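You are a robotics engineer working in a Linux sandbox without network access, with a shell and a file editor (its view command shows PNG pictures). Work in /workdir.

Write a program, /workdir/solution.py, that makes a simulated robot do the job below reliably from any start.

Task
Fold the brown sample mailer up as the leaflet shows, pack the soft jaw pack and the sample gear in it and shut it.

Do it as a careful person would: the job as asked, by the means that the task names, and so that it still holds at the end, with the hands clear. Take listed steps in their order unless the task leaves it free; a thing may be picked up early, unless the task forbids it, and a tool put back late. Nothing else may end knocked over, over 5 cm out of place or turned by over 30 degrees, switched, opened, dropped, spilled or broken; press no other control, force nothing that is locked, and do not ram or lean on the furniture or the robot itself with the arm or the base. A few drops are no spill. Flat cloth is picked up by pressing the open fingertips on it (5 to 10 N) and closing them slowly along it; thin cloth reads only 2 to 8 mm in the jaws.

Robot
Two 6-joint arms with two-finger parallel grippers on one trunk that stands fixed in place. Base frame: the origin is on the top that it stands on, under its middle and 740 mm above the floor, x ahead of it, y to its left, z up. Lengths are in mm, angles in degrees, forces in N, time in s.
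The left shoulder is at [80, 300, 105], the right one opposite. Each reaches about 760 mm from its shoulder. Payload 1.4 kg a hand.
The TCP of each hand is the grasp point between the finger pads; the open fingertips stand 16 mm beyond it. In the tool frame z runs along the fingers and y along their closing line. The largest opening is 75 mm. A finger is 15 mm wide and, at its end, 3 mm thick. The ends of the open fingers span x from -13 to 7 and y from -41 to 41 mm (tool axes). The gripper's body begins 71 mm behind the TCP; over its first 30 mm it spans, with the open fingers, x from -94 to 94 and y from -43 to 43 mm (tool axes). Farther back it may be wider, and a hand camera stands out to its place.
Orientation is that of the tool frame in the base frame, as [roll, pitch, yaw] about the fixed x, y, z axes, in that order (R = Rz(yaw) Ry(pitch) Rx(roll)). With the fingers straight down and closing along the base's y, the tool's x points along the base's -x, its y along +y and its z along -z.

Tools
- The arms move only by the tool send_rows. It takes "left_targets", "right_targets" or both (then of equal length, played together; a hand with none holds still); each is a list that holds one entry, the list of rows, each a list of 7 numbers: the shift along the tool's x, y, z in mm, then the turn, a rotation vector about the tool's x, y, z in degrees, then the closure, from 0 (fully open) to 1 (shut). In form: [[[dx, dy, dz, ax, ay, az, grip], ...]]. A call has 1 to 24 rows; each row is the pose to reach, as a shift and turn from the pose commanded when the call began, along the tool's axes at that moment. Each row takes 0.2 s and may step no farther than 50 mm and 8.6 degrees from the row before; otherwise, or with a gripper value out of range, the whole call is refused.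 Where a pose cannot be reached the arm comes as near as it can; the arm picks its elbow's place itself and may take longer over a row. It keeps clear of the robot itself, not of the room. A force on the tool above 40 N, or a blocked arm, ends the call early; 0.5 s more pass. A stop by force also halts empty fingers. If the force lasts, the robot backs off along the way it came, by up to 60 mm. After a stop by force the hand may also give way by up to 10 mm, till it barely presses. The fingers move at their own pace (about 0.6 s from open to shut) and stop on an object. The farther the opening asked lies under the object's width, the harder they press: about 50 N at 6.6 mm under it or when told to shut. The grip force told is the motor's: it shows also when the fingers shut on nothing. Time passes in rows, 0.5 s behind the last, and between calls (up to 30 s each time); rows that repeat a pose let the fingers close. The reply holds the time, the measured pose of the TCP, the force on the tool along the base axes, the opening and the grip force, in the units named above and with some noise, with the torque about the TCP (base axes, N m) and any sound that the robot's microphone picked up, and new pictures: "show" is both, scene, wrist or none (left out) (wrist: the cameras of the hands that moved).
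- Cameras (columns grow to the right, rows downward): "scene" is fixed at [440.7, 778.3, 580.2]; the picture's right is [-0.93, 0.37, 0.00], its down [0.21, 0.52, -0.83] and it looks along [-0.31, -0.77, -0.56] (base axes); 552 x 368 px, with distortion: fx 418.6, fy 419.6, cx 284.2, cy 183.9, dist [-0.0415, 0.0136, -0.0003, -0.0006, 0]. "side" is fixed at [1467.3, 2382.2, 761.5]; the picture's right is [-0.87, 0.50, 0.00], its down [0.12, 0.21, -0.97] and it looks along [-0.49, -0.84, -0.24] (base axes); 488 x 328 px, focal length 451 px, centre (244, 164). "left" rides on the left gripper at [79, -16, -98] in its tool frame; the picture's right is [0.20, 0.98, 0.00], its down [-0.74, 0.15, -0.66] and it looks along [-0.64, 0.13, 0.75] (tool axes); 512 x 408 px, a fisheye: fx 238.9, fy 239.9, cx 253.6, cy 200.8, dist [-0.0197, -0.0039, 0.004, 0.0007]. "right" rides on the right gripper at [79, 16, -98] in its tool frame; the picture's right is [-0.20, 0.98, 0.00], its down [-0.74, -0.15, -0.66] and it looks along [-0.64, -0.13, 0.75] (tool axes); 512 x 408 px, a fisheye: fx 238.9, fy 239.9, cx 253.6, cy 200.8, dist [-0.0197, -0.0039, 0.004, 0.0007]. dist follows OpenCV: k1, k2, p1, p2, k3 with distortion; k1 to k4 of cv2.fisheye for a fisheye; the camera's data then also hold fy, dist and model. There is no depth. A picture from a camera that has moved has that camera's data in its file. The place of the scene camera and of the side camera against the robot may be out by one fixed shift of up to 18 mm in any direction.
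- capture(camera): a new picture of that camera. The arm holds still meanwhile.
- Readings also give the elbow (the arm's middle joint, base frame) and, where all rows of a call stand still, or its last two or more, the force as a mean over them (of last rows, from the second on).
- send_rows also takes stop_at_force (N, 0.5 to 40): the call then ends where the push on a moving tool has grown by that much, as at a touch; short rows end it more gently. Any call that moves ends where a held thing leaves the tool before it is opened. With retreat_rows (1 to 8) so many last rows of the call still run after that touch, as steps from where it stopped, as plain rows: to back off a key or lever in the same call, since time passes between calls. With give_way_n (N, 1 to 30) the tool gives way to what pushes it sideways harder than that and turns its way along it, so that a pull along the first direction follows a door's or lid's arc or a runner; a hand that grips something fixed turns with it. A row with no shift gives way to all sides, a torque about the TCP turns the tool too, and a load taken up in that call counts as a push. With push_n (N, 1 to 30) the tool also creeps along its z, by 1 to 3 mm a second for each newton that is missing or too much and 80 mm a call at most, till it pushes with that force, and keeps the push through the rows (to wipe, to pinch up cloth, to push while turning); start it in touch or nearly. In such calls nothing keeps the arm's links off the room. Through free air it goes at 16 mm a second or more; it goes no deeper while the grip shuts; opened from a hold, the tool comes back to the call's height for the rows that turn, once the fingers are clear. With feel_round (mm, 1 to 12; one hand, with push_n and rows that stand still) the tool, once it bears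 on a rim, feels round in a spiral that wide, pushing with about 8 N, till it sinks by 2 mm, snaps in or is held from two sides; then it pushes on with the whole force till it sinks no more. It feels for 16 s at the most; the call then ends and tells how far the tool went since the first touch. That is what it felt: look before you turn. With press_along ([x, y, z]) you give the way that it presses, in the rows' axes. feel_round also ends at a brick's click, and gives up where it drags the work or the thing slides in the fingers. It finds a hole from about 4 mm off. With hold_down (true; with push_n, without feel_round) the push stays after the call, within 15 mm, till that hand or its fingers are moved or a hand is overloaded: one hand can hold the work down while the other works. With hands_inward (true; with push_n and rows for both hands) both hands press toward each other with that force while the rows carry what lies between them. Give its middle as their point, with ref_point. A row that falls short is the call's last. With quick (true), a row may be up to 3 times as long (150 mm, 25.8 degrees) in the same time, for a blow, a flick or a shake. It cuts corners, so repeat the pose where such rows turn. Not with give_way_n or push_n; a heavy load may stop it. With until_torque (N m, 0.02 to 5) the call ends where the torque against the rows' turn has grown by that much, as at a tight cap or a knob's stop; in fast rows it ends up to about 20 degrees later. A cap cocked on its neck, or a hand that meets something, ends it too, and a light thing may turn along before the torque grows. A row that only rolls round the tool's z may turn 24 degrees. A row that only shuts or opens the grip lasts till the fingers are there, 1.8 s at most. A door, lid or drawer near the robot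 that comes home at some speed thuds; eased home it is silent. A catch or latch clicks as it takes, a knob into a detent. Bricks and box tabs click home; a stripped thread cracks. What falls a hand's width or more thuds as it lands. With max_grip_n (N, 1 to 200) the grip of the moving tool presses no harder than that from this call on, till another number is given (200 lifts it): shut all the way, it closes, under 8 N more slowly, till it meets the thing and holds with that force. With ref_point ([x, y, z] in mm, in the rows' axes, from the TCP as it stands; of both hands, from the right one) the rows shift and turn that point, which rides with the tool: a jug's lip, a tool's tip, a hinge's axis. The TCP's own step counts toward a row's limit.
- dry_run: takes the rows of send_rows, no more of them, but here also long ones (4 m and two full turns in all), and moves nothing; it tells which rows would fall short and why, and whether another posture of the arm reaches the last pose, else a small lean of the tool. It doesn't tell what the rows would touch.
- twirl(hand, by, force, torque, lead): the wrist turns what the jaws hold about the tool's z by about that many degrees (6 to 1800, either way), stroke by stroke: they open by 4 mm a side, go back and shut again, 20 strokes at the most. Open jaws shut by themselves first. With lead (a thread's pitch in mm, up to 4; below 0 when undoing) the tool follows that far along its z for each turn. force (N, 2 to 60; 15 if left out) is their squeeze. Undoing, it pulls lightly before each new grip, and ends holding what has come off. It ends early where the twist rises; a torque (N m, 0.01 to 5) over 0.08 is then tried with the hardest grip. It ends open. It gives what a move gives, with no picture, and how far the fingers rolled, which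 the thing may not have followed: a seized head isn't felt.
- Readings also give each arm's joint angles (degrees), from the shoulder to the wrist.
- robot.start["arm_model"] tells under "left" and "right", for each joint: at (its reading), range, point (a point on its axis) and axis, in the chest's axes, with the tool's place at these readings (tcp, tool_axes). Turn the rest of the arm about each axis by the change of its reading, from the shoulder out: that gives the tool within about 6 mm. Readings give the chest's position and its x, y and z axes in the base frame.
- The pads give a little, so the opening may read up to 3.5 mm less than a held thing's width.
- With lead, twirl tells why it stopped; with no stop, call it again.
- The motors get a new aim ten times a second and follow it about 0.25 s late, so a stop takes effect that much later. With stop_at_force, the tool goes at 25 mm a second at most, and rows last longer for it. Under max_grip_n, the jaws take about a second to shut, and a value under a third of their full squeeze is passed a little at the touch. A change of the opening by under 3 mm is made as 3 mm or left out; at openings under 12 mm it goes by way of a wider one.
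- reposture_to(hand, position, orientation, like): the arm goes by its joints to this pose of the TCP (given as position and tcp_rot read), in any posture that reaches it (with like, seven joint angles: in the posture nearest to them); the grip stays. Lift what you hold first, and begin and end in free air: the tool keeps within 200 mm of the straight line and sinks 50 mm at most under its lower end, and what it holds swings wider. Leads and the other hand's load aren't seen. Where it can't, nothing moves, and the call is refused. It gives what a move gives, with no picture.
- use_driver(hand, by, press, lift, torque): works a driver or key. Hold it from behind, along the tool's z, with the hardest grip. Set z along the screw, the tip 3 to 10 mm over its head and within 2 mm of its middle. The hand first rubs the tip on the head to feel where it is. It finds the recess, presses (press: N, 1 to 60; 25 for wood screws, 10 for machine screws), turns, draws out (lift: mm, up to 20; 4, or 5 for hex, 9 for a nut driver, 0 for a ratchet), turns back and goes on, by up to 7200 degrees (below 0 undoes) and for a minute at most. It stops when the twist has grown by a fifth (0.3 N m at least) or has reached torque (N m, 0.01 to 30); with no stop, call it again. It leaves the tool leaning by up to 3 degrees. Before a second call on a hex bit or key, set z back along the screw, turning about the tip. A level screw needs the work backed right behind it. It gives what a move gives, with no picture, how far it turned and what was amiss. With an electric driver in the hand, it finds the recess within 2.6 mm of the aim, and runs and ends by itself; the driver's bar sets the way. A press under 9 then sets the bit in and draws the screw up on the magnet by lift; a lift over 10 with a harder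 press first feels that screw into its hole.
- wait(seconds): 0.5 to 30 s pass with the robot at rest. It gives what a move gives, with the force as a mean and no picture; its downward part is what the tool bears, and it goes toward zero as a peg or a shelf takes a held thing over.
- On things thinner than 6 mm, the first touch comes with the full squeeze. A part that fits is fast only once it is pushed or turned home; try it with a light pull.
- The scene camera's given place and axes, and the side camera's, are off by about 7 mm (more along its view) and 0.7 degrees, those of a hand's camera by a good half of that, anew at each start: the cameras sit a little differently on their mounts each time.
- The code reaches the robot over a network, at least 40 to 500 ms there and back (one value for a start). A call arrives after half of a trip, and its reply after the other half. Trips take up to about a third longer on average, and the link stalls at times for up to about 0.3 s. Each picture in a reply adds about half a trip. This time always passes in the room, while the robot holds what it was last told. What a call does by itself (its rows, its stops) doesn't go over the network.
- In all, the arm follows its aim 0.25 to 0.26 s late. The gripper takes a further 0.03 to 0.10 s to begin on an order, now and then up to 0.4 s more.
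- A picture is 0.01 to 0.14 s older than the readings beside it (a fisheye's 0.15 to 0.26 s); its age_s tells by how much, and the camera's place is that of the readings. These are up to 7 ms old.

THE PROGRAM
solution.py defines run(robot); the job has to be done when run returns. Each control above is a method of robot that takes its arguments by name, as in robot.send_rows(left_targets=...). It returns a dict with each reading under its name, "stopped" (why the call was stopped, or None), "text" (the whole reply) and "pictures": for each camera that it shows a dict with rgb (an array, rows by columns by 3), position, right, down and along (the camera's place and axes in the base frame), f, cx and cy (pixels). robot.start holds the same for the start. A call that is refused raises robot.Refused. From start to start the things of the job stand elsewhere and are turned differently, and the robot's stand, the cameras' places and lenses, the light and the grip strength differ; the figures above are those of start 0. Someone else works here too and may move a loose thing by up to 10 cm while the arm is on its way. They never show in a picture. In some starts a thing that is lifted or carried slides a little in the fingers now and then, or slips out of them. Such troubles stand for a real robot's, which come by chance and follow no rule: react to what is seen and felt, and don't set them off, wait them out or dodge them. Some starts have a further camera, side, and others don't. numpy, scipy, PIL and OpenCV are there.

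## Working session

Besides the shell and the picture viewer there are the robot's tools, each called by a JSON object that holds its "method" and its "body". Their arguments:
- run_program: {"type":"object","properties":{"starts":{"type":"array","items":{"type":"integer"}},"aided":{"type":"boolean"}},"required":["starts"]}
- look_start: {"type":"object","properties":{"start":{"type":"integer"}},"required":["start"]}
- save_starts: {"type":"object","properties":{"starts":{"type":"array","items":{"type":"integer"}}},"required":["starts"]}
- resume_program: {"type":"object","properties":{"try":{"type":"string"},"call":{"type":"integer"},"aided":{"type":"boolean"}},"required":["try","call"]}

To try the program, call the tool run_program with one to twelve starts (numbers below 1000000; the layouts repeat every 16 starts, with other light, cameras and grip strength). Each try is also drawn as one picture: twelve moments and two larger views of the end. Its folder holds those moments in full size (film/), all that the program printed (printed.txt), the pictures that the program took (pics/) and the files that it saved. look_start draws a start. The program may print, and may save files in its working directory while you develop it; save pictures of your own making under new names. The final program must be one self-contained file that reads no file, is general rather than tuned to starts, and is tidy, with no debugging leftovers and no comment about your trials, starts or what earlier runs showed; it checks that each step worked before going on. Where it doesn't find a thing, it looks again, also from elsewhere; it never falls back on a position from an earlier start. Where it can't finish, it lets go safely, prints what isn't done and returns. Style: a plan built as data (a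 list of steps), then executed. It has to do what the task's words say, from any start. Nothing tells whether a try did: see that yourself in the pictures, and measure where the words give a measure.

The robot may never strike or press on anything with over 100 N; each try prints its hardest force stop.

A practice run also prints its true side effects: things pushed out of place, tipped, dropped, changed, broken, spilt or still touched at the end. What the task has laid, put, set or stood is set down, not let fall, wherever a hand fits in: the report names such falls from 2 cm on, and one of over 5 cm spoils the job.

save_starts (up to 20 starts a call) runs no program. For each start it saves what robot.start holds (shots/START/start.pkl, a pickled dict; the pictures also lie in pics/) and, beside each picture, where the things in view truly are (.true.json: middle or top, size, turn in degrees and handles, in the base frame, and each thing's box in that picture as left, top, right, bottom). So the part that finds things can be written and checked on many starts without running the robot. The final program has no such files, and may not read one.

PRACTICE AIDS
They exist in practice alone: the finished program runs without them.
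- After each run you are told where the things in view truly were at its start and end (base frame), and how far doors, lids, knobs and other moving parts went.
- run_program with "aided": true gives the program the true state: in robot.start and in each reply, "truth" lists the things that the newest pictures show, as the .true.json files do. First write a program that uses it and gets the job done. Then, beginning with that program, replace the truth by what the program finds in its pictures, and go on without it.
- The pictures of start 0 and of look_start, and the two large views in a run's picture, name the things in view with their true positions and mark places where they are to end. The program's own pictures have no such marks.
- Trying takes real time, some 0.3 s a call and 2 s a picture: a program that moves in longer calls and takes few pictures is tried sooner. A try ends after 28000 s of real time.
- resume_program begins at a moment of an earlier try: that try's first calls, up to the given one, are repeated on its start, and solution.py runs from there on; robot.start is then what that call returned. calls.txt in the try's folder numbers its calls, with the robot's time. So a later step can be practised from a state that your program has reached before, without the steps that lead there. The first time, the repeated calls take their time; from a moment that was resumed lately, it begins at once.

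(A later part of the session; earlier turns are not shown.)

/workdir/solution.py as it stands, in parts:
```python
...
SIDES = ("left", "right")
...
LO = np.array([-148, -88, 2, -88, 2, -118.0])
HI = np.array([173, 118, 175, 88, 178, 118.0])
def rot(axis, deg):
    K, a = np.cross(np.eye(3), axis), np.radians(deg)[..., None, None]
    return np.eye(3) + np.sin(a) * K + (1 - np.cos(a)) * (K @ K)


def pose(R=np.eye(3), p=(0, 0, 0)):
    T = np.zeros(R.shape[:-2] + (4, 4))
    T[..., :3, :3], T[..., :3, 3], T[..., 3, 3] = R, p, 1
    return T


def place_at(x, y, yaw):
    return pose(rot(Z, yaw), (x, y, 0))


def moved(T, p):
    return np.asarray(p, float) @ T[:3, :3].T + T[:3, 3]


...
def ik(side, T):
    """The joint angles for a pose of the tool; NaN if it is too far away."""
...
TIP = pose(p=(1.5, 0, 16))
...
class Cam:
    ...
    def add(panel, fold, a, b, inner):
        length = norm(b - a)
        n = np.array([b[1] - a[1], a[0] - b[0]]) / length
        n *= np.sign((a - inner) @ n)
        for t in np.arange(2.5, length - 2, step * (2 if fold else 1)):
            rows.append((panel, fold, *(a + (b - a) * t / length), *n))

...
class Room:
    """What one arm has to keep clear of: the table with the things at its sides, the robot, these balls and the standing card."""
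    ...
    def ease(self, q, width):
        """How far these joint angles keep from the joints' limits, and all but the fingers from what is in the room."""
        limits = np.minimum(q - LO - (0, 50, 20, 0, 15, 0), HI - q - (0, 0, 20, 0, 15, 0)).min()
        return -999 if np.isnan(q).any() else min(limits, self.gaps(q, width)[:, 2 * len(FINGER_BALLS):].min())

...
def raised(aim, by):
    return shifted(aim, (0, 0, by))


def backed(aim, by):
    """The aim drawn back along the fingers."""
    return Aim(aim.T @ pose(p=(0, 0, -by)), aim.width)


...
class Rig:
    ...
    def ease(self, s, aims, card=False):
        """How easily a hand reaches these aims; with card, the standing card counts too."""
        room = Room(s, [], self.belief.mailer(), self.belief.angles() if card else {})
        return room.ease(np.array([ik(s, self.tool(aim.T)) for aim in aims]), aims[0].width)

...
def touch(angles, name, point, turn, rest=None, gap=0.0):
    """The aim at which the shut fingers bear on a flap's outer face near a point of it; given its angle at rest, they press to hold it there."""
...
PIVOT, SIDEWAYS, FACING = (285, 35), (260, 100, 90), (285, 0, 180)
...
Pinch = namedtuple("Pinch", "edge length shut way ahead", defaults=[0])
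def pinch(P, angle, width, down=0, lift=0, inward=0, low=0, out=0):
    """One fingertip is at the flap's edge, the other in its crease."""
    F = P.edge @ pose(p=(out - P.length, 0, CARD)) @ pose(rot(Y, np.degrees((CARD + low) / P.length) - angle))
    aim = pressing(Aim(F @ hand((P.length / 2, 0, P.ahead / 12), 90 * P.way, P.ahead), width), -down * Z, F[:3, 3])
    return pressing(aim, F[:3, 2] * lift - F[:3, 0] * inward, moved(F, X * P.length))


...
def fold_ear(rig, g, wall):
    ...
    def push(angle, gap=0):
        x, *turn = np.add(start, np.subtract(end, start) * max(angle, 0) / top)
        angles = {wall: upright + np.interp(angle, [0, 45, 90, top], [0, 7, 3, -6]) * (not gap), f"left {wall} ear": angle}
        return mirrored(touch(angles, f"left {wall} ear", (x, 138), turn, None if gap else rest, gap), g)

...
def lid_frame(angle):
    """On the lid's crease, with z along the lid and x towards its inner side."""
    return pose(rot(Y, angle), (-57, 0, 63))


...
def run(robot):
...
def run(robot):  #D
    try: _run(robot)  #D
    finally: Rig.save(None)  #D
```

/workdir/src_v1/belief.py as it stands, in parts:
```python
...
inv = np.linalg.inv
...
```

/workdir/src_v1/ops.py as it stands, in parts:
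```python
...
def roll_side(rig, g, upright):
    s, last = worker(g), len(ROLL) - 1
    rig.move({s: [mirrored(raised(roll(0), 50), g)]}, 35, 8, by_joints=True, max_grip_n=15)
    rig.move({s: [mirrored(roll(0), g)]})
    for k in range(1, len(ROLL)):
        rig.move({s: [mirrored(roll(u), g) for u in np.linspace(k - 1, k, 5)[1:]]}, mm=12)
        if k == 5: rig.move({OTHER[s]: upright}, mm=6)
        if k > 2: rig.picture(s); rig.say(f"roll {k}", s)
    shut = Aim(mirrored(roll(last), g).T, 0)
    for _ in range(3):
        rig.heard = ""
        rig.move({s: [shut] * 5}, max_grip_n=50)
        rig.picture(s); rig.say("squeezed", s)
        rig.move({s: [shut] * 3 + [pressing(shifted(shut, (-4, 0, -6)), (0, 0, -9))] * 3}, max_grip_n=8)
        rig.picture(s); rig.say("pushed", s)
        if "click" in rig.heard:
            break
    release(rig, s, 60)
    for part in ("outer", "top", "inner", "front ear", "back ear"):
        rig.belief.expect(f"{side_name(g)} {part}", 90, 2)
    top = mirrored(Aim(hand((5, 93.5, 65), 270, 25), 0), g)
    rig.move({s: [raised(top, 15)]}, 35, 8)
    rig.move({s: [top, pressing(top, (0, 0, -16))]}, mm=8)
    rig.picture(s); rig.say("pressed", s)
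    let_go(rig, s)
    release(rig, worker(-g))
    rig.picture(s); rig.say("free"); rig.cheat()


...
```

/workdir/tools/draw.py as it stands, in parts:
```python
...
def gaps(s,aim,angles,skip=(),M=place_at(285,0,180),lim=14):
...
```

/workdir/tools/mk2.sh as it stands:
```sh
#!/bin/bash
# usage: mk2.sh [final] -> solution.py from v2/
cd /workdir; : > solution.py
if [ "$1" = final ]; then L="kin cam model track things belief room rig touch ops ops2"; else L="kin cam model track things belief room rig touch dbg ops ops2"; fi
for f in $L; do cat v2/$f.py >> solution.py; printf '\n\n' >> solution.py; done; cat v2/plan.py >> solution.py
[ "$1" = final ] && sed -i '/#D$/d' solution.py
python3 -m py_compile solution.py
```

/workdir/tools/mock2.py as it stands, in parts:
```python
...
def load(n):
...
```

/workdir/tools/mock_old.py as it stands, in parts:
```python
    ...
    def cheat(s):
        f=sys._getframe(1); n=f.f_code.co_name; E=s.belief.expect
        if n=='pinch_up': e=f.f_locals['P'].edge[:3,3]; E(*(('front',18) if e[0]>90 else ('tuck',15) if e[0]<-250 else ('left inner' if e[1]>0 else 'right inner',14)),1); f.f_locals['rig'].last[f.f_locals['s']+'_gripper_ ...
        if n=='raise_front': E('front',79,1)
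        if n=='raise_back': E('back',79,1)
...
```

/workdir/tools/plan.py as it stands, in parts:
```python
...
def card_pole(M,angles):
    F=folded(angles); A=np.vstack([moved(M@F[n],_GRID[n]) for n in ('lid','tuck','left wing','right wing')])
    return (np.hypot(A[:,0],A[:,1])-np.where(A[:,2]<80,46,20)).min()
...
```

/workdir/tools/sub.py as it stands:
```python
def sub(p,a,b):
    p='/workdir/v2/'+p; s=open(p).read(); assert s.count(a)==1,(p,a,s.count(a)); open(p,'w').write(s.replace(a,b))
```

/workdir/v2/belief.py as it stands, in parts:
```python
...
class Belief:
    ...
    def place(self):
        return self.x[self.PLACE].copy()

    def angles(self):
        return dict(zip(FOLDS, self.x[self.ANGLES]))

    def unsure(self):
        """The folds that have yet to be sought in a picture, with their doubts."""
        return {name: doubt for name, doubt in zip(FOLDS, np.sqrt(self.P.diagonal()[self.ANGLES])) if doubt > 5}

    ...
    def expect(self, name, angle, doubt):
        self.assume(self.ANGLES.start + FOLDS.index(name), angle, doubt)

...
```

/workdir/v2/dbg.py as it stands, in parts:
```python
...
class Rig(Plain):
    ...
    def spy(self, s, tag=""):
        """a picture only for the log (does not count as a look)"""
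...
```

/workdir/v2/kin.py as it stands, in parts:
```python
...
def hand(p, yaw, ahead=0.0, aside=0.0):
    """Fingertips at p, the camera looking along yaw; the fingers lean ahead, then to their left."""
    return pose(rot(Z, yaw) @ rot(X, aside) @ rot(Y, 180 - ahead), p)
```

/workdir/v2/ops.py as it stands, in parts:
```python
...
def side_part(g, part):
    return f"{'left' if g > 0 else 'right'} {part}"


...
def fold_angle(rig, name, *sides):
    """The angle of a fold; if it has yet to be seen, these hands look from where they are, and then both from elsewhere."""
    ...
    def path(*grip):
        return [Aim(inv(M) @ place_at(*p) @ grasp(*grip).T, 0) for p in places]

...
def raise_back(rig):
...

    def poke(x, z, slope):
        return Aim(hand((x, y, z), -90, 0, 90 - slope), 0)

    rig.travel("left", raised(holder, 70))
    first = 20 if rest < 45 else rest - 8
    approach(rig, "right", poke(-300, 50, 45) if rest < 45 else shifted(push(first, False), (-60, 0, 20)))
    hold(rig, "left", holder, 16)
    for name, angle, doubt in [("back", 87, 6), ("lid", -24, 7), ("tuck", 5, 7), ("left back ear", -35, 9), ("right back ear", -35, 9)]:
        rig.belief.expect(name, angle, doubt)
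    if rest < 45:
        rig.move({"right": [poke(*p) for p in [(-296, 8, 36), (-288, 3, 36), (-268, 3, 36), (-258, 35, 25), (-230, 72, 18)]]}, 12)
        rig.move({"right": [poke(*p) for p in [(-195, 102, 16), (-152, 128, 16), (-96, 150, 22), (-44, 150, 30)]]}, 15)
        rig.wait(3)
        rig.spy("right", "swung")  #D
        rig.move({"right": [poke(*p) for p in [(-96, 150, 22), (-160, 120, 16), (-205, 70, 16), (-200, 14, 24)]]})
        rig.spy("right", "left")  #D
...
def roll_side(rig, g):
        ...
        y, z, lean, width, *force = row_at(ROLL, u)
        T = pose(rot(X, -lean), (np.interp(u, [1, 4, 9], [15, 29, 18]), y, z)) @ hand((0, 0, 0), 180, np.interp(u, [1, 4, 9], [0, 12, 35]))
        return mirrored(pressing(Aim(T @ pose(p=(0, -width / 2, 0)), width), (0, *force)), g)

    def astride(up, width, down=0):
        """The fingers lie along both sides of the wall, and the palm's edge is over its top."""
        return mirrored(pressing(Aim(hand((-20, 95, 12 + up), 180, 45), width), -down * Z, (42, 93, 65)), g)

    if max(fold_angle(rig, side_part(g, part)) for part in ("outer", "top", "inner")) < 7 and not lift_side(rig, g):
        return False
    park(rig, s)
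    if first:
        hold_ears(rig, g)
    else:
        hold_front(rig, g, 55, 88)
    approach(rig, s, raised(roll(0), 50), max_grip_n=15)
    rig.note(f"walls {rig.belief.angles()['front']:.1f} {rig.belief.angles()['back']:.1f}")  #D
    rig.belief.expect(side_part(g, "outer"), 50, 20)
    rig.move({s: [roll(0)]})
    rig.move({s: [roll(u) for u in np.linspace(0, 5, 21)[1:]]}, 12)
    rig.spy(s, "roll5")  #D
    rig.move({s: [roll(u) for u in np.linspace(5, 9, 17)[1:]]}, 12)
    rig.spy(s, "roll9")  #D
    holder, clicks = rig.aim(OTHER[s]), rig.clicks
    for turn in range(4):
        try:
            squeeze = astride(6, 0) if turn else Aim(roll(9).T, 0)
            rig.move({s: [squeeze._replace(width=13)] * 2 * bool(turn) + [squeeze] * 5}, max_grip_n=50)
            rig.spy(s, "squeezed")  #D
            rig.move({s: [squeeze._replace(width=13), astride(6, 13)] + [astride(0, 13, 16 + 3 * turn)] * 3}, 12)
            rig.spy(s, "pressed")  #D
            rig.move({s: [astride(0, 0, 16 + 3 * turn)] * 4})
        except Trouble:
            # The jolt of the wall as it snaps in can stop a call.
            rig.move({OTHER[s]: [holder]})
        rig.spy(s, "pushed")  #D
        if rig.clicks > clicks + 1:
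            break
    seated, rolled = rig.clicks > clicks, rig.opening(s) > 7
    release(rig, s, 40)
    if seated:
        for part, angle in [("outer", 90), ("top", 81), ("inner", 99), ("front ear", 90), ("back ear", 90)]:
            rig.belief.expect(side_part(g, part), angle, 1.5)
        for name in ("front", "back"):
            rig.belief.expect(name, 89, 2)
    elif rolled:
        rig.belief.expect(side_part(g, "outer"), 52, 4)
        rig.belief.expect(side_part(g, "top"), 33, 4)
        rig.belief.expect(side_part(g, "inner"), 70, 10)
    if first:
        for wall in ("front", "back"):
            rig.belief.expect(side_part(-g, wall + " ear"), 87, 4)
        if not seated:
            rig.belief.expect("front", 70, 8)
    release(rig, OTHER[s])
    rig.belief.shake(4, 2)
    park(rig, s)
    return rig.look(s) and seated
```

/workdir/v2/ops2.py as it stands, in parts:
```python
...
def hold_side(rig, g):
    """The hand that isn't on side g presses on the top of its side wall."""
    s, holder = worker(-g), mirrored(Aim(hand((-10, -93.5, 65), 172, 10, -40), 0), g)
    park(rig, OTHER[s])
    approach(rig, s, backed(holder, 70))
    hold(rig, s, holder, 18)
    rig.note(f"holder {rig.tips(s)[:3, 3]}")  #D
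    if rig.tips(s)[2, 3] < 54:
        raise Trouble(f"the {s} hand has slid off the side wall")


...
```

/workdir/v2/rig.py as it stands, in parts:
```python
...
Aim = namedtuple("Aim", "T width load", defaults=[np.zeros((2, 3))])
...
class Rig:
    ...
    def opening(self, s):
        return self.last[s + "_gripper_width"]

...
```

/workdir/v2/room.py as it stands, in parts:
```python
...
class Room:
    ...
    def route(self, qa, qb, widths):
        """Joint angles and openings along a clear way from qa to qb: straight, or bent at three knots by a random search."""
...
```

```bash
cd /workdir && python3 - <<'E'
exec(open('tools/sub.py').read())
sub('ops.py','''Aim(hand((-20, 95, 12 + up), 180, 45), width), -down * Z, (42, 93, 65)), g)''','''Aim(hand((-30, 95, 12 + up), 180, 48), width), -down * Z, (42, 93, 65)), g)''')
sub('ops.py','''[astride(0, 13, 16 + 3 * turn)] * 3}''','''[astride(0, 13, 22 + 2 * turn)] * 3}''')
sub('ops.py','''[astride(0, 0, 16 + 3 * turn)] * 4}''','''[astride(0, 0, 22 + 2 * turn)] * 4}''')
sub('ops.py','''        for part, angle in [("outer", 90), ("top", 81), ("inner", 99), ("front ear", 90), ("back ear", 90)]:
            rig.belief.expect(side_part(g, part), angle, 1.5)
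''','''        for part in ("outer", "top", "inner", "front ear", "back ear"):
            rig.belief.expect(side_part(g, part), 90, 1.5)
''')
sub('ops.py','''    elif rolled:
        rig.belief.expect(side_part(g, "outer"), 52, 4)
        rig.belief.expect(side_part(g, "top"), 33, 4)
        rig.belief.expect(side_part(g, "inner"), 70, 10)
''','')
sub('ops.py','''    seated, rolled = rig.clicks > clicks, rig.opening(s) > 7
''','''    seated = rig.clicks > clicks
''')
sub('ops.py','''    rig.spy(s, "roll5")  #D
''','''    rig.spy(s, "roll5")  #D
    rig.belief.expect(side_part(g, "top"), 35, 4.5)
    rig.belief.expect(side_part(g, "inner"), 60, 20)
''')
sub('ops.py','''    if max(fold_angle(rig, side_part(g, part)) for part in ("outer", "top", "inner")) < 7 and''','''    if all(fold_angle(rig, side_part(g, part)) < 7 for part in ("outer", "inner")) and''')
sub('ops2.py','''hand((-10, -93.5, 65), 172, 10, -40)''','''hand((-10, -94.5, 65), 172, 10, -40)''')
E
cat tools/mock2.py tools/mockhook.py tools/mockall.sh
```

```text
"""Kinematic mock for v2: no vision; beliefs are taken as true. usage: mock2.py start..."""
import sys,os,pickle,json,time,numpy as np
from scipy.spatial.transform import Rotation as Rot
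def load(n):
    G={'__name__':'sol'}; exec(open('/workdir/solution.py').read(),G); pose=G['pose']
    class Mock:
        class Refused(Exception): pass
        def __init__(s,n):
            s.start=pickle.load(open(f'/workdir/shots/{n}/start.pkl','rb'))
            T={t['name']:t for c in ('scene','left','right','side') if os.path.exists(f'/workdir/shots/{n}/pics/000_{c}.true.json') for t in json.load(open(f'/workdir/shots/{n}/pics/000_{c}.true.json'))['things']}
            s.truth=T
            s.T={h:pose(Rot.from_euler('xyz',s.start[h+'_tcp_rot'],degrees=True).as_matrix(),s.start[h+'_position']) for h in G['SIDES']}; s.g={h:0 for h in s.T}; s.t=0; s.n=0
        def rep(s):
            s.n+=1; d=dict(s.start); d['time']=round(s.t,1); d['text']='heard: click'*0; d['stopped']=None; d['pictures']={}
            for h in s.T:
                d[h+'_position']=list(s.T[h][:3,3]); d[h+'_tcp_rot']=list(Rot.from_matrix(s.T[h][:3,:3]).as_euler('xyz',degrees=True)); d[h+'_gripper_width']=75*(1-s.g[h]); d[h+'_grasp_force']=20
            return d
        def reposture_to(s,**k): return s.rep()
        def send_rows(s,left_targets=None,right_targets=None,**k):
            for h,r in (('left',left_targets),('right',right_targets)):
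                if r: n=len(r[0]); r=r[0][-1]; s.T[h]=G['nudge'](s.T[h],np.array(r)); s.g[h]=r[6]
            s.t+=.5+.2*n; return s.rep()
        def capture(s,camera): d=s.rep(); d['pictures']={camera:s.start['pictures'][camera]}; return d
        def wait(s,seconds): s.t+=seconds; return s.rep()
    m=Mock(n); R=G['Rig']; t=m.truth['brown sample mailer']; place=(*t['centre'][:2],t['yaw']-90); first=[1]
    def study(self,view):
        for k in self.belief.unsure(): self.belief.expect(k,self.belief.angles()[k],1)
        return True
    def seek(self,*a):
        if first: self.belief.put(place,1,1); first.pop()
        return study(self,None)
    R.study,R.seek=study,seek; G['Belief'].see_fingertips=lambda *a:True; G['Belief'].feel_height=lambda *a:None; R.save=lambda s:None
    route=G['Room'].route; m.slow=[]
    def timed(self,qa,qb,w):
        t0=time.time(); f=sys._getframe(2); where=f'{f.f_back.f_code.co_name}>{f.f_code.co_name}:{f.f_lineno}'
        q,ws=route(self,qa,qb,w); g=self.gaps(q,ws).min(1); dt=time.time()-t0
        if dt>0.5 or g.min()<9: print(f'   route {where} {self.side} {dt:.1f}s n={len(q)} gap {g[0]:.0f}/{g.min():.0f}/{g[-1]:.0f}')
        return q,ws
    G['Room'].route=timed
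    return G,m
if __name__=='__main__':
    os.chdir('/tmp')
    for n in map(int,sys.argv[1:]):
        G,m=load(n); G['TRUE'].update({k:v for k,v in m.truth.items() if 'mailer' not in k}); t0=time.time()
        if os.environ.get('QUIET'): G['print']=lambda *a,**k:None
        if os.path.exists('/workdir/tools/mockhook.py'): exec(open('/workdir/tools/mockhook.py').read())
        G['run'](m); print('mock',n,'done',m.n,'calls',round(m.t),'s; real',round(time.time()-t0))
def hook(G,m):
    R=G['Rig']; truth={t:np.array([*m.truth[t.name]['centre'][:2],m.truth[t.name]['yaw']]) for t in (G['PACK'],G['GEAR'])}
    G['find_thing']=lambda view,t,about,reach,floor=0:((0.95,truth[t].copy()) if abs(truth[t][:2]-about[:2]).max()<reach else (0,None))
    G['litter']=lambda v,s,*a:np.zeros(len(s)); G['grip_card']=lambda rig,s,a,w:(rig.move({s:[a]}),rig.shut(s)); R.spy=lambda *a:None; R.save=lambda *a:None
    G['convey']=lambda rig,s,aims,mm:rig.move({s:aims},mm)
    put=G['put_down']
    def put_down(rig,s,aim,*a):
        T=rig.belief.mailer()@aim.T; truth[rig.held[s]]=np.r_[T[:2,3],0]; put(rig,s,aim,*a)
    G['put_down']=put_down
    move,command=R.move,R.command; Q={}
    def cmd(self,s,q,load): Q.setdefault(s,[]).append(q); return command(self,s,q,load)
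    def mv(self,paths,*a,**k):
        Q.clear(); w=dict(self.width); move(self,paths,*a,**k); f=sys._getframe(1); out={}
        if k.get('max_grip_n')==8: m.k=getattr(m,'k',0)+1; self.clicks+=m.k>1
        for s,q in Q.items():
            q=np.array(q); lim=np.minimum(q-G['LO'],G['HI']-q).min(0)
            if lim.min()<7: out[f'{s[0]}q{lim.argmin()+1}']=round(lim.min())
            o=G['OTHER'][s]; balls=[p[0] for p in G['arm_balls'](o,[self.goal[o]],self.width[o])]
            balls+=[(x,y,0,t.size[1]/2) for t,(x,y,_) in self.things.items() if f.f_code.co_name not in('take','convey','<lambda>','put_down')]
            g=G['Room'](s,balls).gaps(q,self.width[s]); nf=2*len(G['FINGER_BALLS'])
            if g[:,nf:].min()<5: out[s[0]+'body']=(round(g[:,nf:].min()),int(g[:,nf:].min(0).argmin()))
        if out and not os.environ.get('NOMARGIN'): print(f'   {f.f_back.f_code.co_name}>{f.f_code.co_name}:{f.f_lineno} {out}')
    R.move,R.command=mv,cmd
    if not os.environ.get('LOUD'): G['print']=lambda *a,**k:print(*a) if a and str(a[0])[:3] in('Cou','Not','  f') else None
hook(G,m)
def hook2(G,m):
    hs=G['hold_side']
    def hold_side(rig,g):
        try: hs(rig,g)
        except G['Trouble'] as t:
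            if 'slid' not in str(t): raise
    G['hold_side']=hold_side
hook2(G,m)
#!/bin/bash
cd /workdir; export OMP_NUM_THREADS=1
python3 tools/mock2.py 0 1 2 3 4 5 6 7 > /tmp/a.txt 2>&1 &
python3 tools/mock2.py 8 9 10 11 12 13 14 15 > /tmp/b.txt 2>&1; wait; cat /tmp/a.txt /tmp/b.txt > /tmp/c.txt
```

```bash
cd /workdir && rm -f resume.txt stop.txt && sed -i "s/if k.get('max_grip_n')==8: m.k=getattr(m,'k',0)+1; self.clicks+=m.k>1/if k.get('max_grip_n')==50 and f.f_code.co_name=='roll_side': self.clicks+=2/" tools/mockhook.py && tools/mk2.sh && cat > tools/mockoff.py <<'E'
"""mockoff.py start dx,dy,dyaw ...: the mock with the mailer off its place"""
import sys,os; sys.path.insert(0,'/workdir/tools'); from mock2 import *
os.chdir('/tmp'); os.environ['NOMARGIN']='1'
for off in sys.argv[2:]:
    d=np.array(list(map(float,off.split(',')))); G,m=load(int(sys.argv[1])); exec(open('/workdir/tools/mockhook.py').read())
    bring=G['bring']; out=[]
    def forced(rig,goal):
        if abs(rig.belief.place()-goal-d).max()>0.1:
            bring(rig,goal); G['park'](rig,'left','right'); rig.belief.x[G['Belief'].PLACE]=goal+d
    G['bring']=forced; G['Room'].route=G['Room'].route.__closure__[1].cell_contents if 0 else G['Room'].route
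    G['print']=lambda *a,**k: out.append(a[0][10:]) if a and str(a[0])[:3]=='Cou' else None
    def carry_out(rig,step,co=G['carry_out']):
        if not co(rig,step._replace(tries=1)): G['free_hands'](rig); [rig.belief.expect(k,rig.belief.angles()[k],1) for k in rig.belief.unsure()]
        return True
    G['carry_out']=carry_out
    import io,contextlib
    with contextlib.redirect_stdout(io.StringIO()): G['run'](m)
    print(off,out,flush=True)
E
export OMP_NUM_THREADS=1; (python3 tools/mockoff.py 3 0,0,0 20,0,0 -20,0,0 0,20,0 0,-20,0 0,0,7 0,0,-7 15,15,6 15,15,-6 > /tmp/o1.txt 2>&1 &) ; python3 tools/mockoff.py 3 15,-15,6 15,-15,-6 -15,15,6 -15,15,-6 -15,-15,6 -15,-15,-6 10,10,4 10,-10,-4 -10,10,-4 > /tmp/o2.txt 2>&1; sleep 8; cat /tmp/o1.txt /tmp/o2.txt
```

```text
0,0,0 []
20,0,0 []
-20,0,0 []
0,20,0 []
0,-20,0 ['lift the tuck flap yet: the left hand cannot reach [ 214. -181.   25.].']
0,0,7 ['lift the tuck flap yet: the left hand cannot reach [ 246. -165.   25.].', 'fold in the ears of the second side yet: the right hand cannot reach [261. -80.  41.].', 'fold in the second wing yet: the right hand cannot reach [ 391. -105.  211.].']
0,0,-7 ['fold in the ears of the first side yet: the left hand cannot reach [261.  80.  41.].', 'fold in the first wing yet: the left hand cannot reach [400. 104. 207.].']
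15,15,6 ['fold in the second wing yet: the right hand cannot reach [404. -92. 211.].']
15,15,-6 ['fold in the ears of the first side yet: the left hand cannot reach [281. 101.  44.].', 'fold in the first wing yet: the left hand cannot reach [413. 121. 207.].']
15,-15,6 ['lift the tuck flap yet: the left hand cannot reach [ 256. -179.   25.].', 'fold in the ears of the second side yet: the right hand cannot reach [ 281. -101.   44.].', 'fold in the second wing yet: the right hand cannot reach [ 404. -122.  211.].']
15,-15,-6 ['fold in the first wing yet: the left hand cannot reach [413.  91. 207.].']
-15,15,6 []
-15,15,-6 ['fold in the ears of the first side yet: the left hand cannot reach [244.  94.  41.].', 'fold in the first wing yet: the left hand cannot reach [383. 121. 207.].']
-15,-15,6 ['lift the tuck flap yet: the left hand cannot reach [ 226. -179.   25.].', 'fold in the ears of the second side yet: the right hand cannot reach [244. -94.  41.].', 'fold in the second wing yet: the right hand cannot reach [ 374. -122.  211.].']
-15,-15,-6 []
10,10,4 []
10,-10,-4 []
-10,10,-4 ['fold in the first wing yet: the left hand cannot reach [385. 119. 207.].']
```

```bash
cd /workdir && sed -i 's/lim.min()<7/lim.min()<float(os.environ.get("LIM",7))/' tools/mockhook.py && LIM=15 LOUD=1 python3 tools/mock2.py 3 2>&1 | grep -v route | cut -c1-150; grep -n "" solution.py | sed -n '/def pinch_up/,/return rig.look/p' | grep -E "rig.move|approach" | cut -c1-120
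```

```text
   go_watch>travel:822 {'lq4': 8}
   go_watch>travel:822 {'rq4': 6}
0@26 
1@40 pack 0.95 [0. 0.] pack 0.95 [0. 0.] aside [290. 350.   0.]
2@43 
3@53 front=15 right -70.0 1 at-18.6 w54.3 z-28.4 w54.3 g20
4@65 front=78
   approach>travel:822 {'lq6': 14}
   lift_tuck>pinch_up:1232 {'lq4': 7}
   lift_tuck>pinch_up:1233 {'lq4': 6}
   lift_tuck>pinch_up:1235 {'lq4': 7}
   lift_tuck>pinch_up:1241 {'lq4': 12}
   lift_tuck>pinch_up:1244 {'lq6': 13}
   lift_tuck>pinch_up:1249 {'lq6': 13}
5@85 tuck=13 carry left [-1, -35, 8] 25/25 at-20.5 w48.0 z-53.6 w48.0 g20
   carry_out>raise_back:1328 {'rq5': 15}
   carry_out>raise_back:1331 {'rq5': 14, 'rbody': (1, 0)}
   carry_out>raise_back:1333 {'rbody': (1, 0)}
   carry_out>raise_back:1334 {'rbody': (-5, 0)}
   carry_out>raise_back:1336 {'rbody': (-5, 0)}
   carry_out>raise_back:1340 {'rq4': 14}
   go_watch>travel:822 {'rq4': 14}
6@105 back=87 lid=-24 tuck=5 lbe=-35 rbe=-35
   bring>carry:1194 {'lq6': 7}
   bring>carry:1198 {'lq6': 6}
   go_watch>travel:822 {'lq4': 15}
7@132 ri=13 carry left [-1, 35, 8] 15/23 carry right [-1, -35, 8] 5/5 at-14.7 w52.5 z-17.9 w52.5 g20
8@143 li=13 at-14.7 w52.5 z-17.9 w52.5 g20
9@163 lfe=87 lbe=87
10@183 rfe=87 rbe=87
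   carry_out>roll_side:1456 {'lbody': (1, 13)}
11@213 front=89 ro=90 rt=90 ri=90 rfe=90 rbe=90 walls 87.0 87.0
   carry_out>roll_side:1456 {'rbody': (-3, 3)}
   carry_out>roll_side:1457 {'rbody': (-7, 3)}
12@232 lo=90 lt=90 li=90 lfe=90 lbe=90 walls 88.0 89.0
13@250 pack 0.95 [0. 0.] pack 0.95 [0. 0.] z52 w0.0 inside 0.95
14@270 gear 0.95 [0. 0.] gear 0.95 [0. 0.] z52 w0.0 inside 0.95
   approach>travel:822 {'lq4': 6}
   hold_lid><lambda>:4 {'lq4': 14}
   fold_wing>release:1100 {'lq4': 9}
15@285 lid=-18 lw=90
   go_watch>travel:822 {'lq4': 9}
   approach>travel:822 {'rq4': 7}
   hold_lid><lambda>:4 {'rq4': 14}
   fold_wing>release:1100 {'rq4': 9}
16@300 rw=90
   go_watch>travel:822 {'rq4': 9}
   approach>travel:822 {'rq4': 14}
17@316 tuck=60 holder [  11.7 -135.8    8.2]
18@336 lid=88 tuck=88 holder [  11.7 -135.8    8.2]
The mailer is folded, packed and shut.
mock 3 done 336 calls 665 s; real 7
1231:    approach(rig, s, raised(pinch(P, 12, 75), 35), max_grip_n=50)
1232:    rig.move({s: [raised(pinch(P, 0, wide, out=5), 8)]}, 15)
1233:    rig.move({s: [pinch(P, 0, wide, low=1.5, out=5), pinch(P, 0, wide, 0, -2, 0, 1.5, 5)]}, 4, max_grip_n=11)
1235:        rig.move({s: [pinch(P, 0, wide, 0, -2, 1.2, 1.5, out)]}, 4)
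1241:    rig.move({s: [pinch(P, 0, wide, 5, -2, 2, 1), pinch(P, 0, wide, 16, -2, 2.5, 0.5)] + [pinch(P, 0, shut, 16, -2,
1244:    rig.move({s: [pinch(P, a, shut, 16, a / 20, 3) for a in (angle / 2, angle)]}, 60, 5, max_grip_n=13)
1249:    rig.move({s: [pinch(P, angle, shut, 8), pressing(free, -3 * Z), free, raised(free, 5), raised(pinch(P, angle - 
```

```bash
cd /workdir && cat > /tmp/r.py <<'E'
import os; os.chdir('/tmp')
exec(open('/workdir/solution.py').read().split("def run(robot)")[0])
def Q(s,aim,M): return ik(s,M@aim.T@inv(TIP))
def mar(s,aims,M):
    q=np.array([Q(s,a,M) for a in aims]); m=np.minimum(q-LO,HI-q).min(0); return f"q{m.argmin()+1}:{m.min():.0f}"
OFF=[(0,0,0),(0,-20,0),(0,20,0),(20,0,0),(-20,0,0),(0,0,7),(0,0,-7),(15,-15,6),(-15,-15,6),(-15,15,-6),(15,15,-6)]
def study(label,s,aims,base):
    print(label,s,*[mar(s,aims,place_at(*np.add(base,o))) for o in OFF],'ease',round(Room(s,[],place_at(*base),{}).ease(np.array([Q(s,a,place_at(*base)) for a in aims]),60)))
E
python3 - <<'E'
exec(open('/tmp/r.py').read())
for s in SIDES:
  for y in (-45,0,45,58):
    for way in (1,-1):
      for ahead in (0,8):
        P=Pinch(pose(rot(Z,180),(-283,y,0)),56,48,way,ahead)
        aims=[pinch(P,0,60,out=5),pinch(P,32,60),raised(pinch(P,12,60),35),raised(pinch(P,22,60),45)]
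        q=np.array([Q(s,a,place_at(*SIDEWAYS)) for a in aims])
        if np.minimum(q-LO,HI-q).min()>3: study(f"tuck {y} {way} {ahead}",s,aims,SIDEWAYS)
for wall,top in (('front',143),('back',151)):
    start, end = {"front": ((88, 312, -5, -24), (78, 312, 41, -36)), "back": ((-92, 153, -9, 48), (-80, 153, 30, 28))}[wall]
    for a in (0,60,110,top):
        x,*turn=np.add(start,np.subtract(end,start)*a/top)
        aim=touch({wall:75+np.interp(a,[0,45,90,top],[0,7,3,-6]),f"left {wall} ear":a},f"left {wall} ear",(x,138),turn,0,0)
        study(f"{wall} ear {a} {Q('right',aim,place_at(*FACING)).round()}",'right',[aim],FACING)
for lid in (-25,-18,-10):
  for back in (0,70):
    F=lid_frame(lid); T=pose(rot(Y,-8),moved(F,(3,-50,98)))@hand((0,0,0),90,52); aim=backed(Aim(T,50),back)
    study(f"hold lid {lid} {back} {Q('left',aim,place_at(*FACING)).round()}",'left',[aim],FACING)
E
```

```text
tuck 0 -1 0 left q4:5 q2:nan q6:7 q4:2 q4:7 q4:-7 q6:3 q2:nan q2:nan q6:5 q6:1 ease 5
tuck 45 1 8 left q4:5 q2:nan q4:12 q4:0 q4:7 q2:nan q4:12 q2:nan q2:nan q4:16 q4:14 ease 5
tuck 45 -1 0 left q4:9 q4:1 q6:12 q4:8 q4:10 q4:2 q6:9 q2:nan q4:-4 q6:11 q6:7 ease 9
tuck 58 1 8 left q4:7 q2:nan q4:13 q4:4 q4:9 q2:nan q4:13 q2:nan q2:nan q4:17 q4:15 ease 7
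tuck 58 -1 0 left q4:10 q4:3 q6:14 q4:9 q4:11 q4:3 q6:11 q2:nan q4:-2 q6:13 q6:9 ease 10
tuck 58 -1 8 left q4:4 q4:-9 q4:10 q4:2 q4:6 q4:-4 q6:6 q2:nan q2:nan q6:9 q6:4 ease 4
tuck -45 1 0 right q4:11 q4:13 q4:9 q4:10 q4:12 q4:11 q4:11 q4:11 q4:13 q4:10 q4:9 ease 11
tuck -45 1 8 right q4:18 q4:20 q4:16 q4:17 q4:18 q4:19 q4:16 q4:20 q4:21 q4:15 q4:14 ease 18
tuck 0 1 0 right q4:13 q4:14 q4:11 q4:12 q4:13 q4:13 q4:11 q4:14 q4:15 q4:11 q4:10 ease 13
tuck 0 1 8 right q4:18 q4:19 q4:16 q4:18 q4:17 q4:20 q4:15 q4:21 q4:21 q4:14 q4:14 ease 18
tuck 45 1 0 right q4:13 q4:14 q4:12 q4:13 q4:13 q4:14 q4:11 q4:15 q4:15 q4:11 q4:11 ease 13
tuck 45 1 8 right q4:16 q4:17 q4:15 q4:17 q4:15 q4:20 q4:13 q4:21 q4:19 q4:12 q4:13 ease 16
tuck 58 1 0 right q4:13 q4:14 q4:12 q4:13 q4:12 q4:15 q4:11 q4:15 q4:15 q4:10 q4:11 ease 13
tuck 58 1 8 right q4:16 q4:17 q4:15 q4:17 q4:15 q4:19 q4:12 q4:20 q4:19 q4:12 q4:13 ease 16
front ear 0 [ 70. -25. 148.  38. 105. -64.] right q3:27 q3:24 q3:30 q3:28 q3:26 q3:25 q3:31 q3:24 q3:22 q3:32 q3:33 ease 7
front ear 60 [ 42. -27. 149.  29.  76. -90.] right q3:26 q6:23 q3:28 q6:24 q3:24 q6:15 q3:25 q6:11 q6:16 q3:25 q3:28 ease 6
front ear 110 [ 33. -20. 147.  24.  55. -99.] right q6:19 q6:14 q6:24 q6:16 q6:23 q6:6 q3:23 q6:1 q6:6 q3:23 q3:27 ease 8
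front ear 143 [  32.  -15.  149.   18.   44. -102.] right q6:16 q6:9 q6:22 q6:12 q6:20 q6:-0 q3:20 q6:-6 q6:-0 q3:19 q3:24 ease 6
back ear 0 [  3.  13. 126.  22.  44.  34.] right q5:42 q5:41 q5:44 q5:42 q5:42 q5:41 q3:39 q5:40 q5:40 q3:36 q3:43 ease 27
back ear 60 [ 15. -11. 144.  13.  66.  52.] right q3:31 q3:30 q3:31 q3:35 q3:27 q3:37 q3:25 q3:39 q3:33 q3:24 q3:29 ease 11
back ear 110 [ 35. -15. 144.  13.  93.  67.] right q3:31 q3:29 q3:34 q3:34 q3:28 q3:34 q3:29 q3:35 q3:30 q3:30 q3:33 ease 11
back ear 151 [ 46.  -5. 136.  14. 111.  74.] right q3:39 q3:36 q6:42 q3:41 q3:36 q3:39 q6:35 q3:39 q3:35 q6:32 q6:37 ease 19
hold lid -25 0 [ 21.  16.  86.  60.  40. -56.] left q4:28 q4:31 q4:25 q4:25 q4:31 q4:37 q4:18 q4:37 q4:40 q4:19 q4:15 ease 23
hold lid -25 70 [ 13.  18.  73.  81.  38. -69.] left q4:7 q4:11 q4:2 q4:4 q4:9 q4:17 q4:-5 q4:17 q4:20 q4:-3 q4:-9 ease 7
hold lid -18 0 [ 22.  13.  88.  59.  40. -55.] left q4:29 q4:32 q4:25 q4:26 q4:31 q4:38 q4:19 q4:37 q4:40 q4:20 q4:15 ease 23
hold lid -18 70 [ 13.  15.  75.  81.  38. -68.] left q4:7 q4:11 q4:3 q4:5 q4:9 q4:17 q4:-4 q4:17 q4:20 q4:-3 q4:-8 ease 7
hold lid -10 0 [ 23.  10.  91.  58.  41. -54.] left q4:30 q4:33 q4:26 q4:27 q4:32 q4:38 q4:20 q4:38 q4:41 q4:21 q4:17 ease 24
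hold lid -10 70 [ 14.  12.  78.  80.  38. -68.] left q4:8 q4:12 q4:3 q4:6 q4:10 q4:17 q4:-3 q4:18 q4:21 q4:-2 q4:-7 ease 8
```

```bash
cd /workdir && python3 - <<'E'
exec(open('/tmp/r.py').read())
exec(open('/workdir/tools/draw.py').read().split("\n",2)[2])
for lid in (-25,-10):
  for tilt,sh in ((52,(0,-55,20)),(52,(0,-55,10)),(46,(0,-55,20)),(46,(0,0,0)),(58,(0,-55,20))):
    F=lid_frame(lid); T=pose(rot(Y,-8),moved(F,np.add((3,-50,98),sh)))@hand((0,0,0),90,tilt); aim=Aim(T,50)
    study(f"hold lid {lid} {tilt} {sh} {Q('left',aim,place_at(*FACING)).round()}",'left',[aim],FACING)
    for w in (0,90): print('   ',gaps('left',aim,{'back':90,'lid':lid,'tuck':12,'right wing':w},lim=30)[0])
wall,top='front',143
for start,end in [((88,312,-5,-24),(78,312,41,-36)),((88,312,-5,-24),(78,322,35,-42)),((88,312,-5,-24),(78,302,45,-28)),((88,302,0,-24),(78,302,45,-28)),((88,302,0,-24),(78,296,47,-23))]:
    for a in (0,60,110,top):
        x,*turn=np.add(start,np.subtract(end,start)*a/top)
        A={wall:75+np.interp(a,[0,45,90,top],[0,7,3,-6]),f"left {wall} ear":a,'back':80,'left back ear':88,'left inner':13,'lid':-25}
        aim=touch(A,f"left {wall} ear",(x,138),turn,0,0)
        study(f"{end} {a} {Q('right',aim,place_at(*FACING)).round()}",'right',[aim],FACING); print('    ',gaps('right',aim,A)[0])
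E
```

```text
hold lid -25 52 (0, -55, 20) [ 13.  17.  79.  75.  38. -69.] left q4:13 q4:17 q4:8 q4:10 q4:15 q4:22 q4:2 q4:23 q4:25 q4:3 q4:-2 ease 13
    {'lid': (26, 69), 'tuck': (29, 73), 'right wing': (27, 84)}
    {'lid': (26, 69), 'tuck': (29, 73), 'right wing': (22, 97)}
hold lid -25 52 (0, -55, 10) [ 13.  16.  83.  73.  38. -69.] left q4:15 q4:19 q4:11 q4:13 q4:17 q4:25 q4:5 q4:25 q4:28 q4:5 q4:1 ease 15
    {'lid': (23, 62), 'tuck': (27, 66), 'right wing': (25, 75)}
    {'lid': (23, 62), 'tuck': (27, 66), 'right wing': (16, 91)}
hold lid -25 46 (0, -55, 20) [ 15.  19.  74.  79.  44. -68.] left q4:9 q4:12 q4:5 q4:6 q4:11 q4:17 q4:-1 q4:17 q4:20 q4:1 q4:-5 ease 9
    {'lid': (26, 65), 'tuck': (29, 68), 'right wing': (27, 88)}
    {'lid': (26, 65), 'tuck': (29, 68), 'right wing': (22, 97)}
hold lid -25 46 (0, 0, 0) [ 24.  18.  79.  66.  46. -56.] left q4:22 q4:24 q4:19 q4:19 q4:25 q4:30 q4:13 q4:29 q4:32 q4:15 q4:10 ease 22
    {'lid': (17, 43), 'tuck': (13, 18), 'right wing': (22, 40)}
    {'lid': (17, 43), 'tuck': (13, 18), 'right wing': (15, 51)}
hold lid -25 58 (0, -55, 20) [ 11.  16.  84.  72.  32. -70.] left q4:16 q4:22 q4:11 q4:14 q4:19 q4:27 q4:4 q4:29 q4:31 q4:4 q4:-1 ease 15
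    {'lid': (26, 68), 'tuck': (29, 76), 'right wing': (27, 79)}
    {'lid': (26, 68), 'tuck': (29, 76), 'right wing': (22, 97)}
hold lid -10 52 (0, -55, 20) [ 14.  10.  86.  74.  38. -67.] left q4:14 q4:18 q4:9 q4:12 q4:16 q4:23 q4:3 q4:24 q4:26 q4:4 q4:-0 ease 14
    {'lid': (25, 69), 'right wing': (28, 85)}
    {'lid': (25, 69), 'right wing': (25, 90)}
hold lid -10 52 (0, -55, 10) [ 14.  10.  89.  72.  38. -67.] left q4:16 q4:21 q4:12 q4:14 q4:18 q4:25 q4:6 q4:26 q4:29 q4:6 q4:2 ease 16
    {'lid': (25, 59), 'tuck': (28, 66), 'right wing': (23, 75)}
    {'lid': (25, 59), 'tuck': (28, 66), 'right wing': (20, 84)}
hold lid -10 46 (0, -55, 20) [ 17.  12.  81.  78.  44. -66.] left q4:10 q4:13 q4:7 q4:8 q4:12 q4:18 q4:1 q4:18 q4:21 q4:2 q4:-2 ease 10
    {'lid': (25, 62), 'tuck': (29, 68), 'right wing': (28, 89)}
    {'lid': (25, 62), 'tuck': (29, 68), 'right wing': (25, 89)}
hold lid -10 46 (0, 0, 0) [ 25.  13.  85.  64.  46. -54.] left q4:24 q4:26 q4:21 q4:21 q4:26 q4:31 q4:15 q4:31 q4:34 q4:16 q4:12 ease 24
    {'lid': (20, 41), 'tuck': (18, 16), 'right wing': (24, 39)}
    {'lid': (20, 41), 'tuck': (18, 16), 'right wing': (19, 40)}
hold lid -10 58 (0, -55, 20) [ 11.   9.  90.  71.  32. -68.] left q4:17 q4:23 q4:12 q4:15 q4:19 q4:28 q4:6 q4:30 q4:32 q4:5 q4:1 ease 15
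    {'lid': (25, 65), 'right wing': (27, 80)}
    {'lid': (25, 65), 'right wing': (25, 91)}
(78, 312, 41, -36) 0 [ 70. -25. 148.  38. 105. -64.] right q3:27 q3:24 q3:30 q3:28 q3:26 q3:25 q3:31 q3:24 q3:22 q3:32 q3:33 ease 7
     {'left front ear': (1, 54)}
(78, 312, 41, -36) 60 [ 42. -27. 149.  29.  76. -90.] right q3:26 q6:23 q3:28 q6:24 q3:24 q6:15 q3:25 q6:11 q6:16 q3:25 q3:28 ease 6
     {'left front ear': (0, 54)}
(78, 312, 41, -36) 110 [ 33. -20. 147.  24.  55. -99.] right q6:19 q6:14 q6:24 q6:16 q6:23 q6:6 q3:23 q6:1 q6:6 q3:23 q3:27 ease 8
     {'left front ear': (0, 50)}
(78, 312, 41, -36) 143 [  32.  -15.  149.   18.   44. -102.] right q6:16 q6:9 q6:22 q6:12 q6:20 q6:-0 q3:20 q6:-6 q6:-0 q3:19 q3:24 ease 6
     {'front': (13, 29), 'left front ear': (0, 32)}
(78, 322, 35, -42) 0 [ 70. -25. 148.  38. 105. -64.] right q3:27 q3:24 q3:30 q3:28 q3:26 q3:25 q3:31 q3:24 q3:22 q3:32 q3:33 ease 7
     {'left front ear': (1, 54)}
(78, 322, 35, -42) 60 [ 42. -29. 151.  27.  76. -93.] right q3:24 q6:20 q3:26 q6:21 q3:22 q6:11 q3:23 q6:7 q6:12 q3:23 q3:26 ease 4
     {'left front ear': (0, 55)}
(78, 322, 35, -42) 110 [  33.  -21.  150.   22.   55. -106.] right q6:12 q6:6 q6:17 q6:9 q6:16 q6:-2 q3:21 q6:-7 q6:-2 q3:20 q6:24 ease 5
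     {'front': (12, 35), 'left front ear': (0, 47)}
(78, 322, 35, -42) 143 [  31.  -16.  151.   18.   43. -113.] right q6:5 q6:-2 q6:11 q6:1 q6:9 q6:-11 q3:19 q6:-17 q6:-12 q3:18 q6:19 ease 4
     {'front': (8, 30), 'left front ear': (0, 30)}
(78, 302, 45, -28) 0 [ 70. -25. 148.  38. 105. -64.] right q3:27 q3:24 q3:30 q3:28 q3:26 q3:25 q3:31 q3:24 q3:22 q3:32 q3:33 ease 7
     {'left front ear': (1, 54)}
(78, 302, 45, -28) 60 [ 42. -24. 146.  32.  76. -86.] right q3:29 q6:27 q3:31 q6:28 q3:27 q6:19 q3:28 q6:15 q6:20 q3:28 q3:31 ease 9
     {'left front ear': (0, 53)}
(78, 302, 45, -28) 110 [ 34. -17. 144.  26.  57. -90.] right q6:28 q6:23 q3:32 q6:25 q3:28 q6:15 q3:27 q6:11 q6:15 q3:27 q3:31 ease 11
     {'left front ear': (0, 51)}
(78, 302, 45, -28) 143 [ 33. -15. 147.  19.  45. -89.] right q3:28 q6:23 q3:29 q6:26 q3:24 q6:14 q3:23 q6:9 q6:14 q3:22 q3:27 ease 8
     {'left front ear': (0, 34)}
(78, 302, 45, -28) 0 [ 68. -25. 147.  38. 104. -57.] right q3:28 q3:25 q3:31 q3:29 q3:28 q3:26 q3:31 q3:26 q3:24 q3:33 q3:34 ease 8
     {'left front ear': (1, 54)}
(78, 302, 45, -28) 60 [ 42. -25. 147.  30.  75. -81.] right q3:28 q3:27 q3:30 q3:31 q3:26 q6:24 q3:27 q6:20 q6:25 q3:27 q3:30 ease 8
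     {'left front ear': (1, 54)}
(78, 302, 45, -28) 110 [ 34. -18. 145.  25.  56. -88.] right q3:30 q6:25 q3:31 q6:27 q3:27 q6:18 q3:26 q6:13 q6:18 q3:26 q3:30 ease 10
     {'left front ear': (0, 50)}
(78, 302, 45, -28) 143 [ 33. -15. 147.  19.  45. -89.] right q3:28 q6:23 q3:29 q6:26 q3:24 q6:14 q3:23 q6:9 q6:14 q3:22 q3:27 ease 8
     {'left front ear': (0, 34)}
(78, 296, 47, -23) 0 [ 68. -25. 147.  38. 104. -57.] right q3:28 q3:25 q3:31 q3:29 q3:28 q3:26 q3:31 q3:26 q3:24 q3:33 q3:34 ease 8
     {'left front ear': (1, 54)}
(78, 296, 47, -23) 60 [ 41. -24. 145.  32.  75. -79.] right q3:30 q3:28 q3:32 q3:33 q3:28 q6:27 q3:28 q6:23 q6:28 q3:29 q3:32 ease 10
     {'left front ear': (0, 54)}
(78, 296, 47, -23) 110 [ 35. -17. 143.  26.  57. -82.] right q3:32 q6:31 q3:33 q6:33 q3:29 q6:23 q3:28 q6:19 q6:23 q3:27 q3:32 ease 12
     {'left front ear': (0, 51)}
(78, 296, 47, -23) 143 [ 33. -14. 146.  18.  46. -81.] right q3:29 q3:28 q3:30 q3:33 q3:25 q6:23 q3:24 q6:18 q6:23 q3:23 q3:28 ease 9
     {'left front ear': (0, 35)}
```

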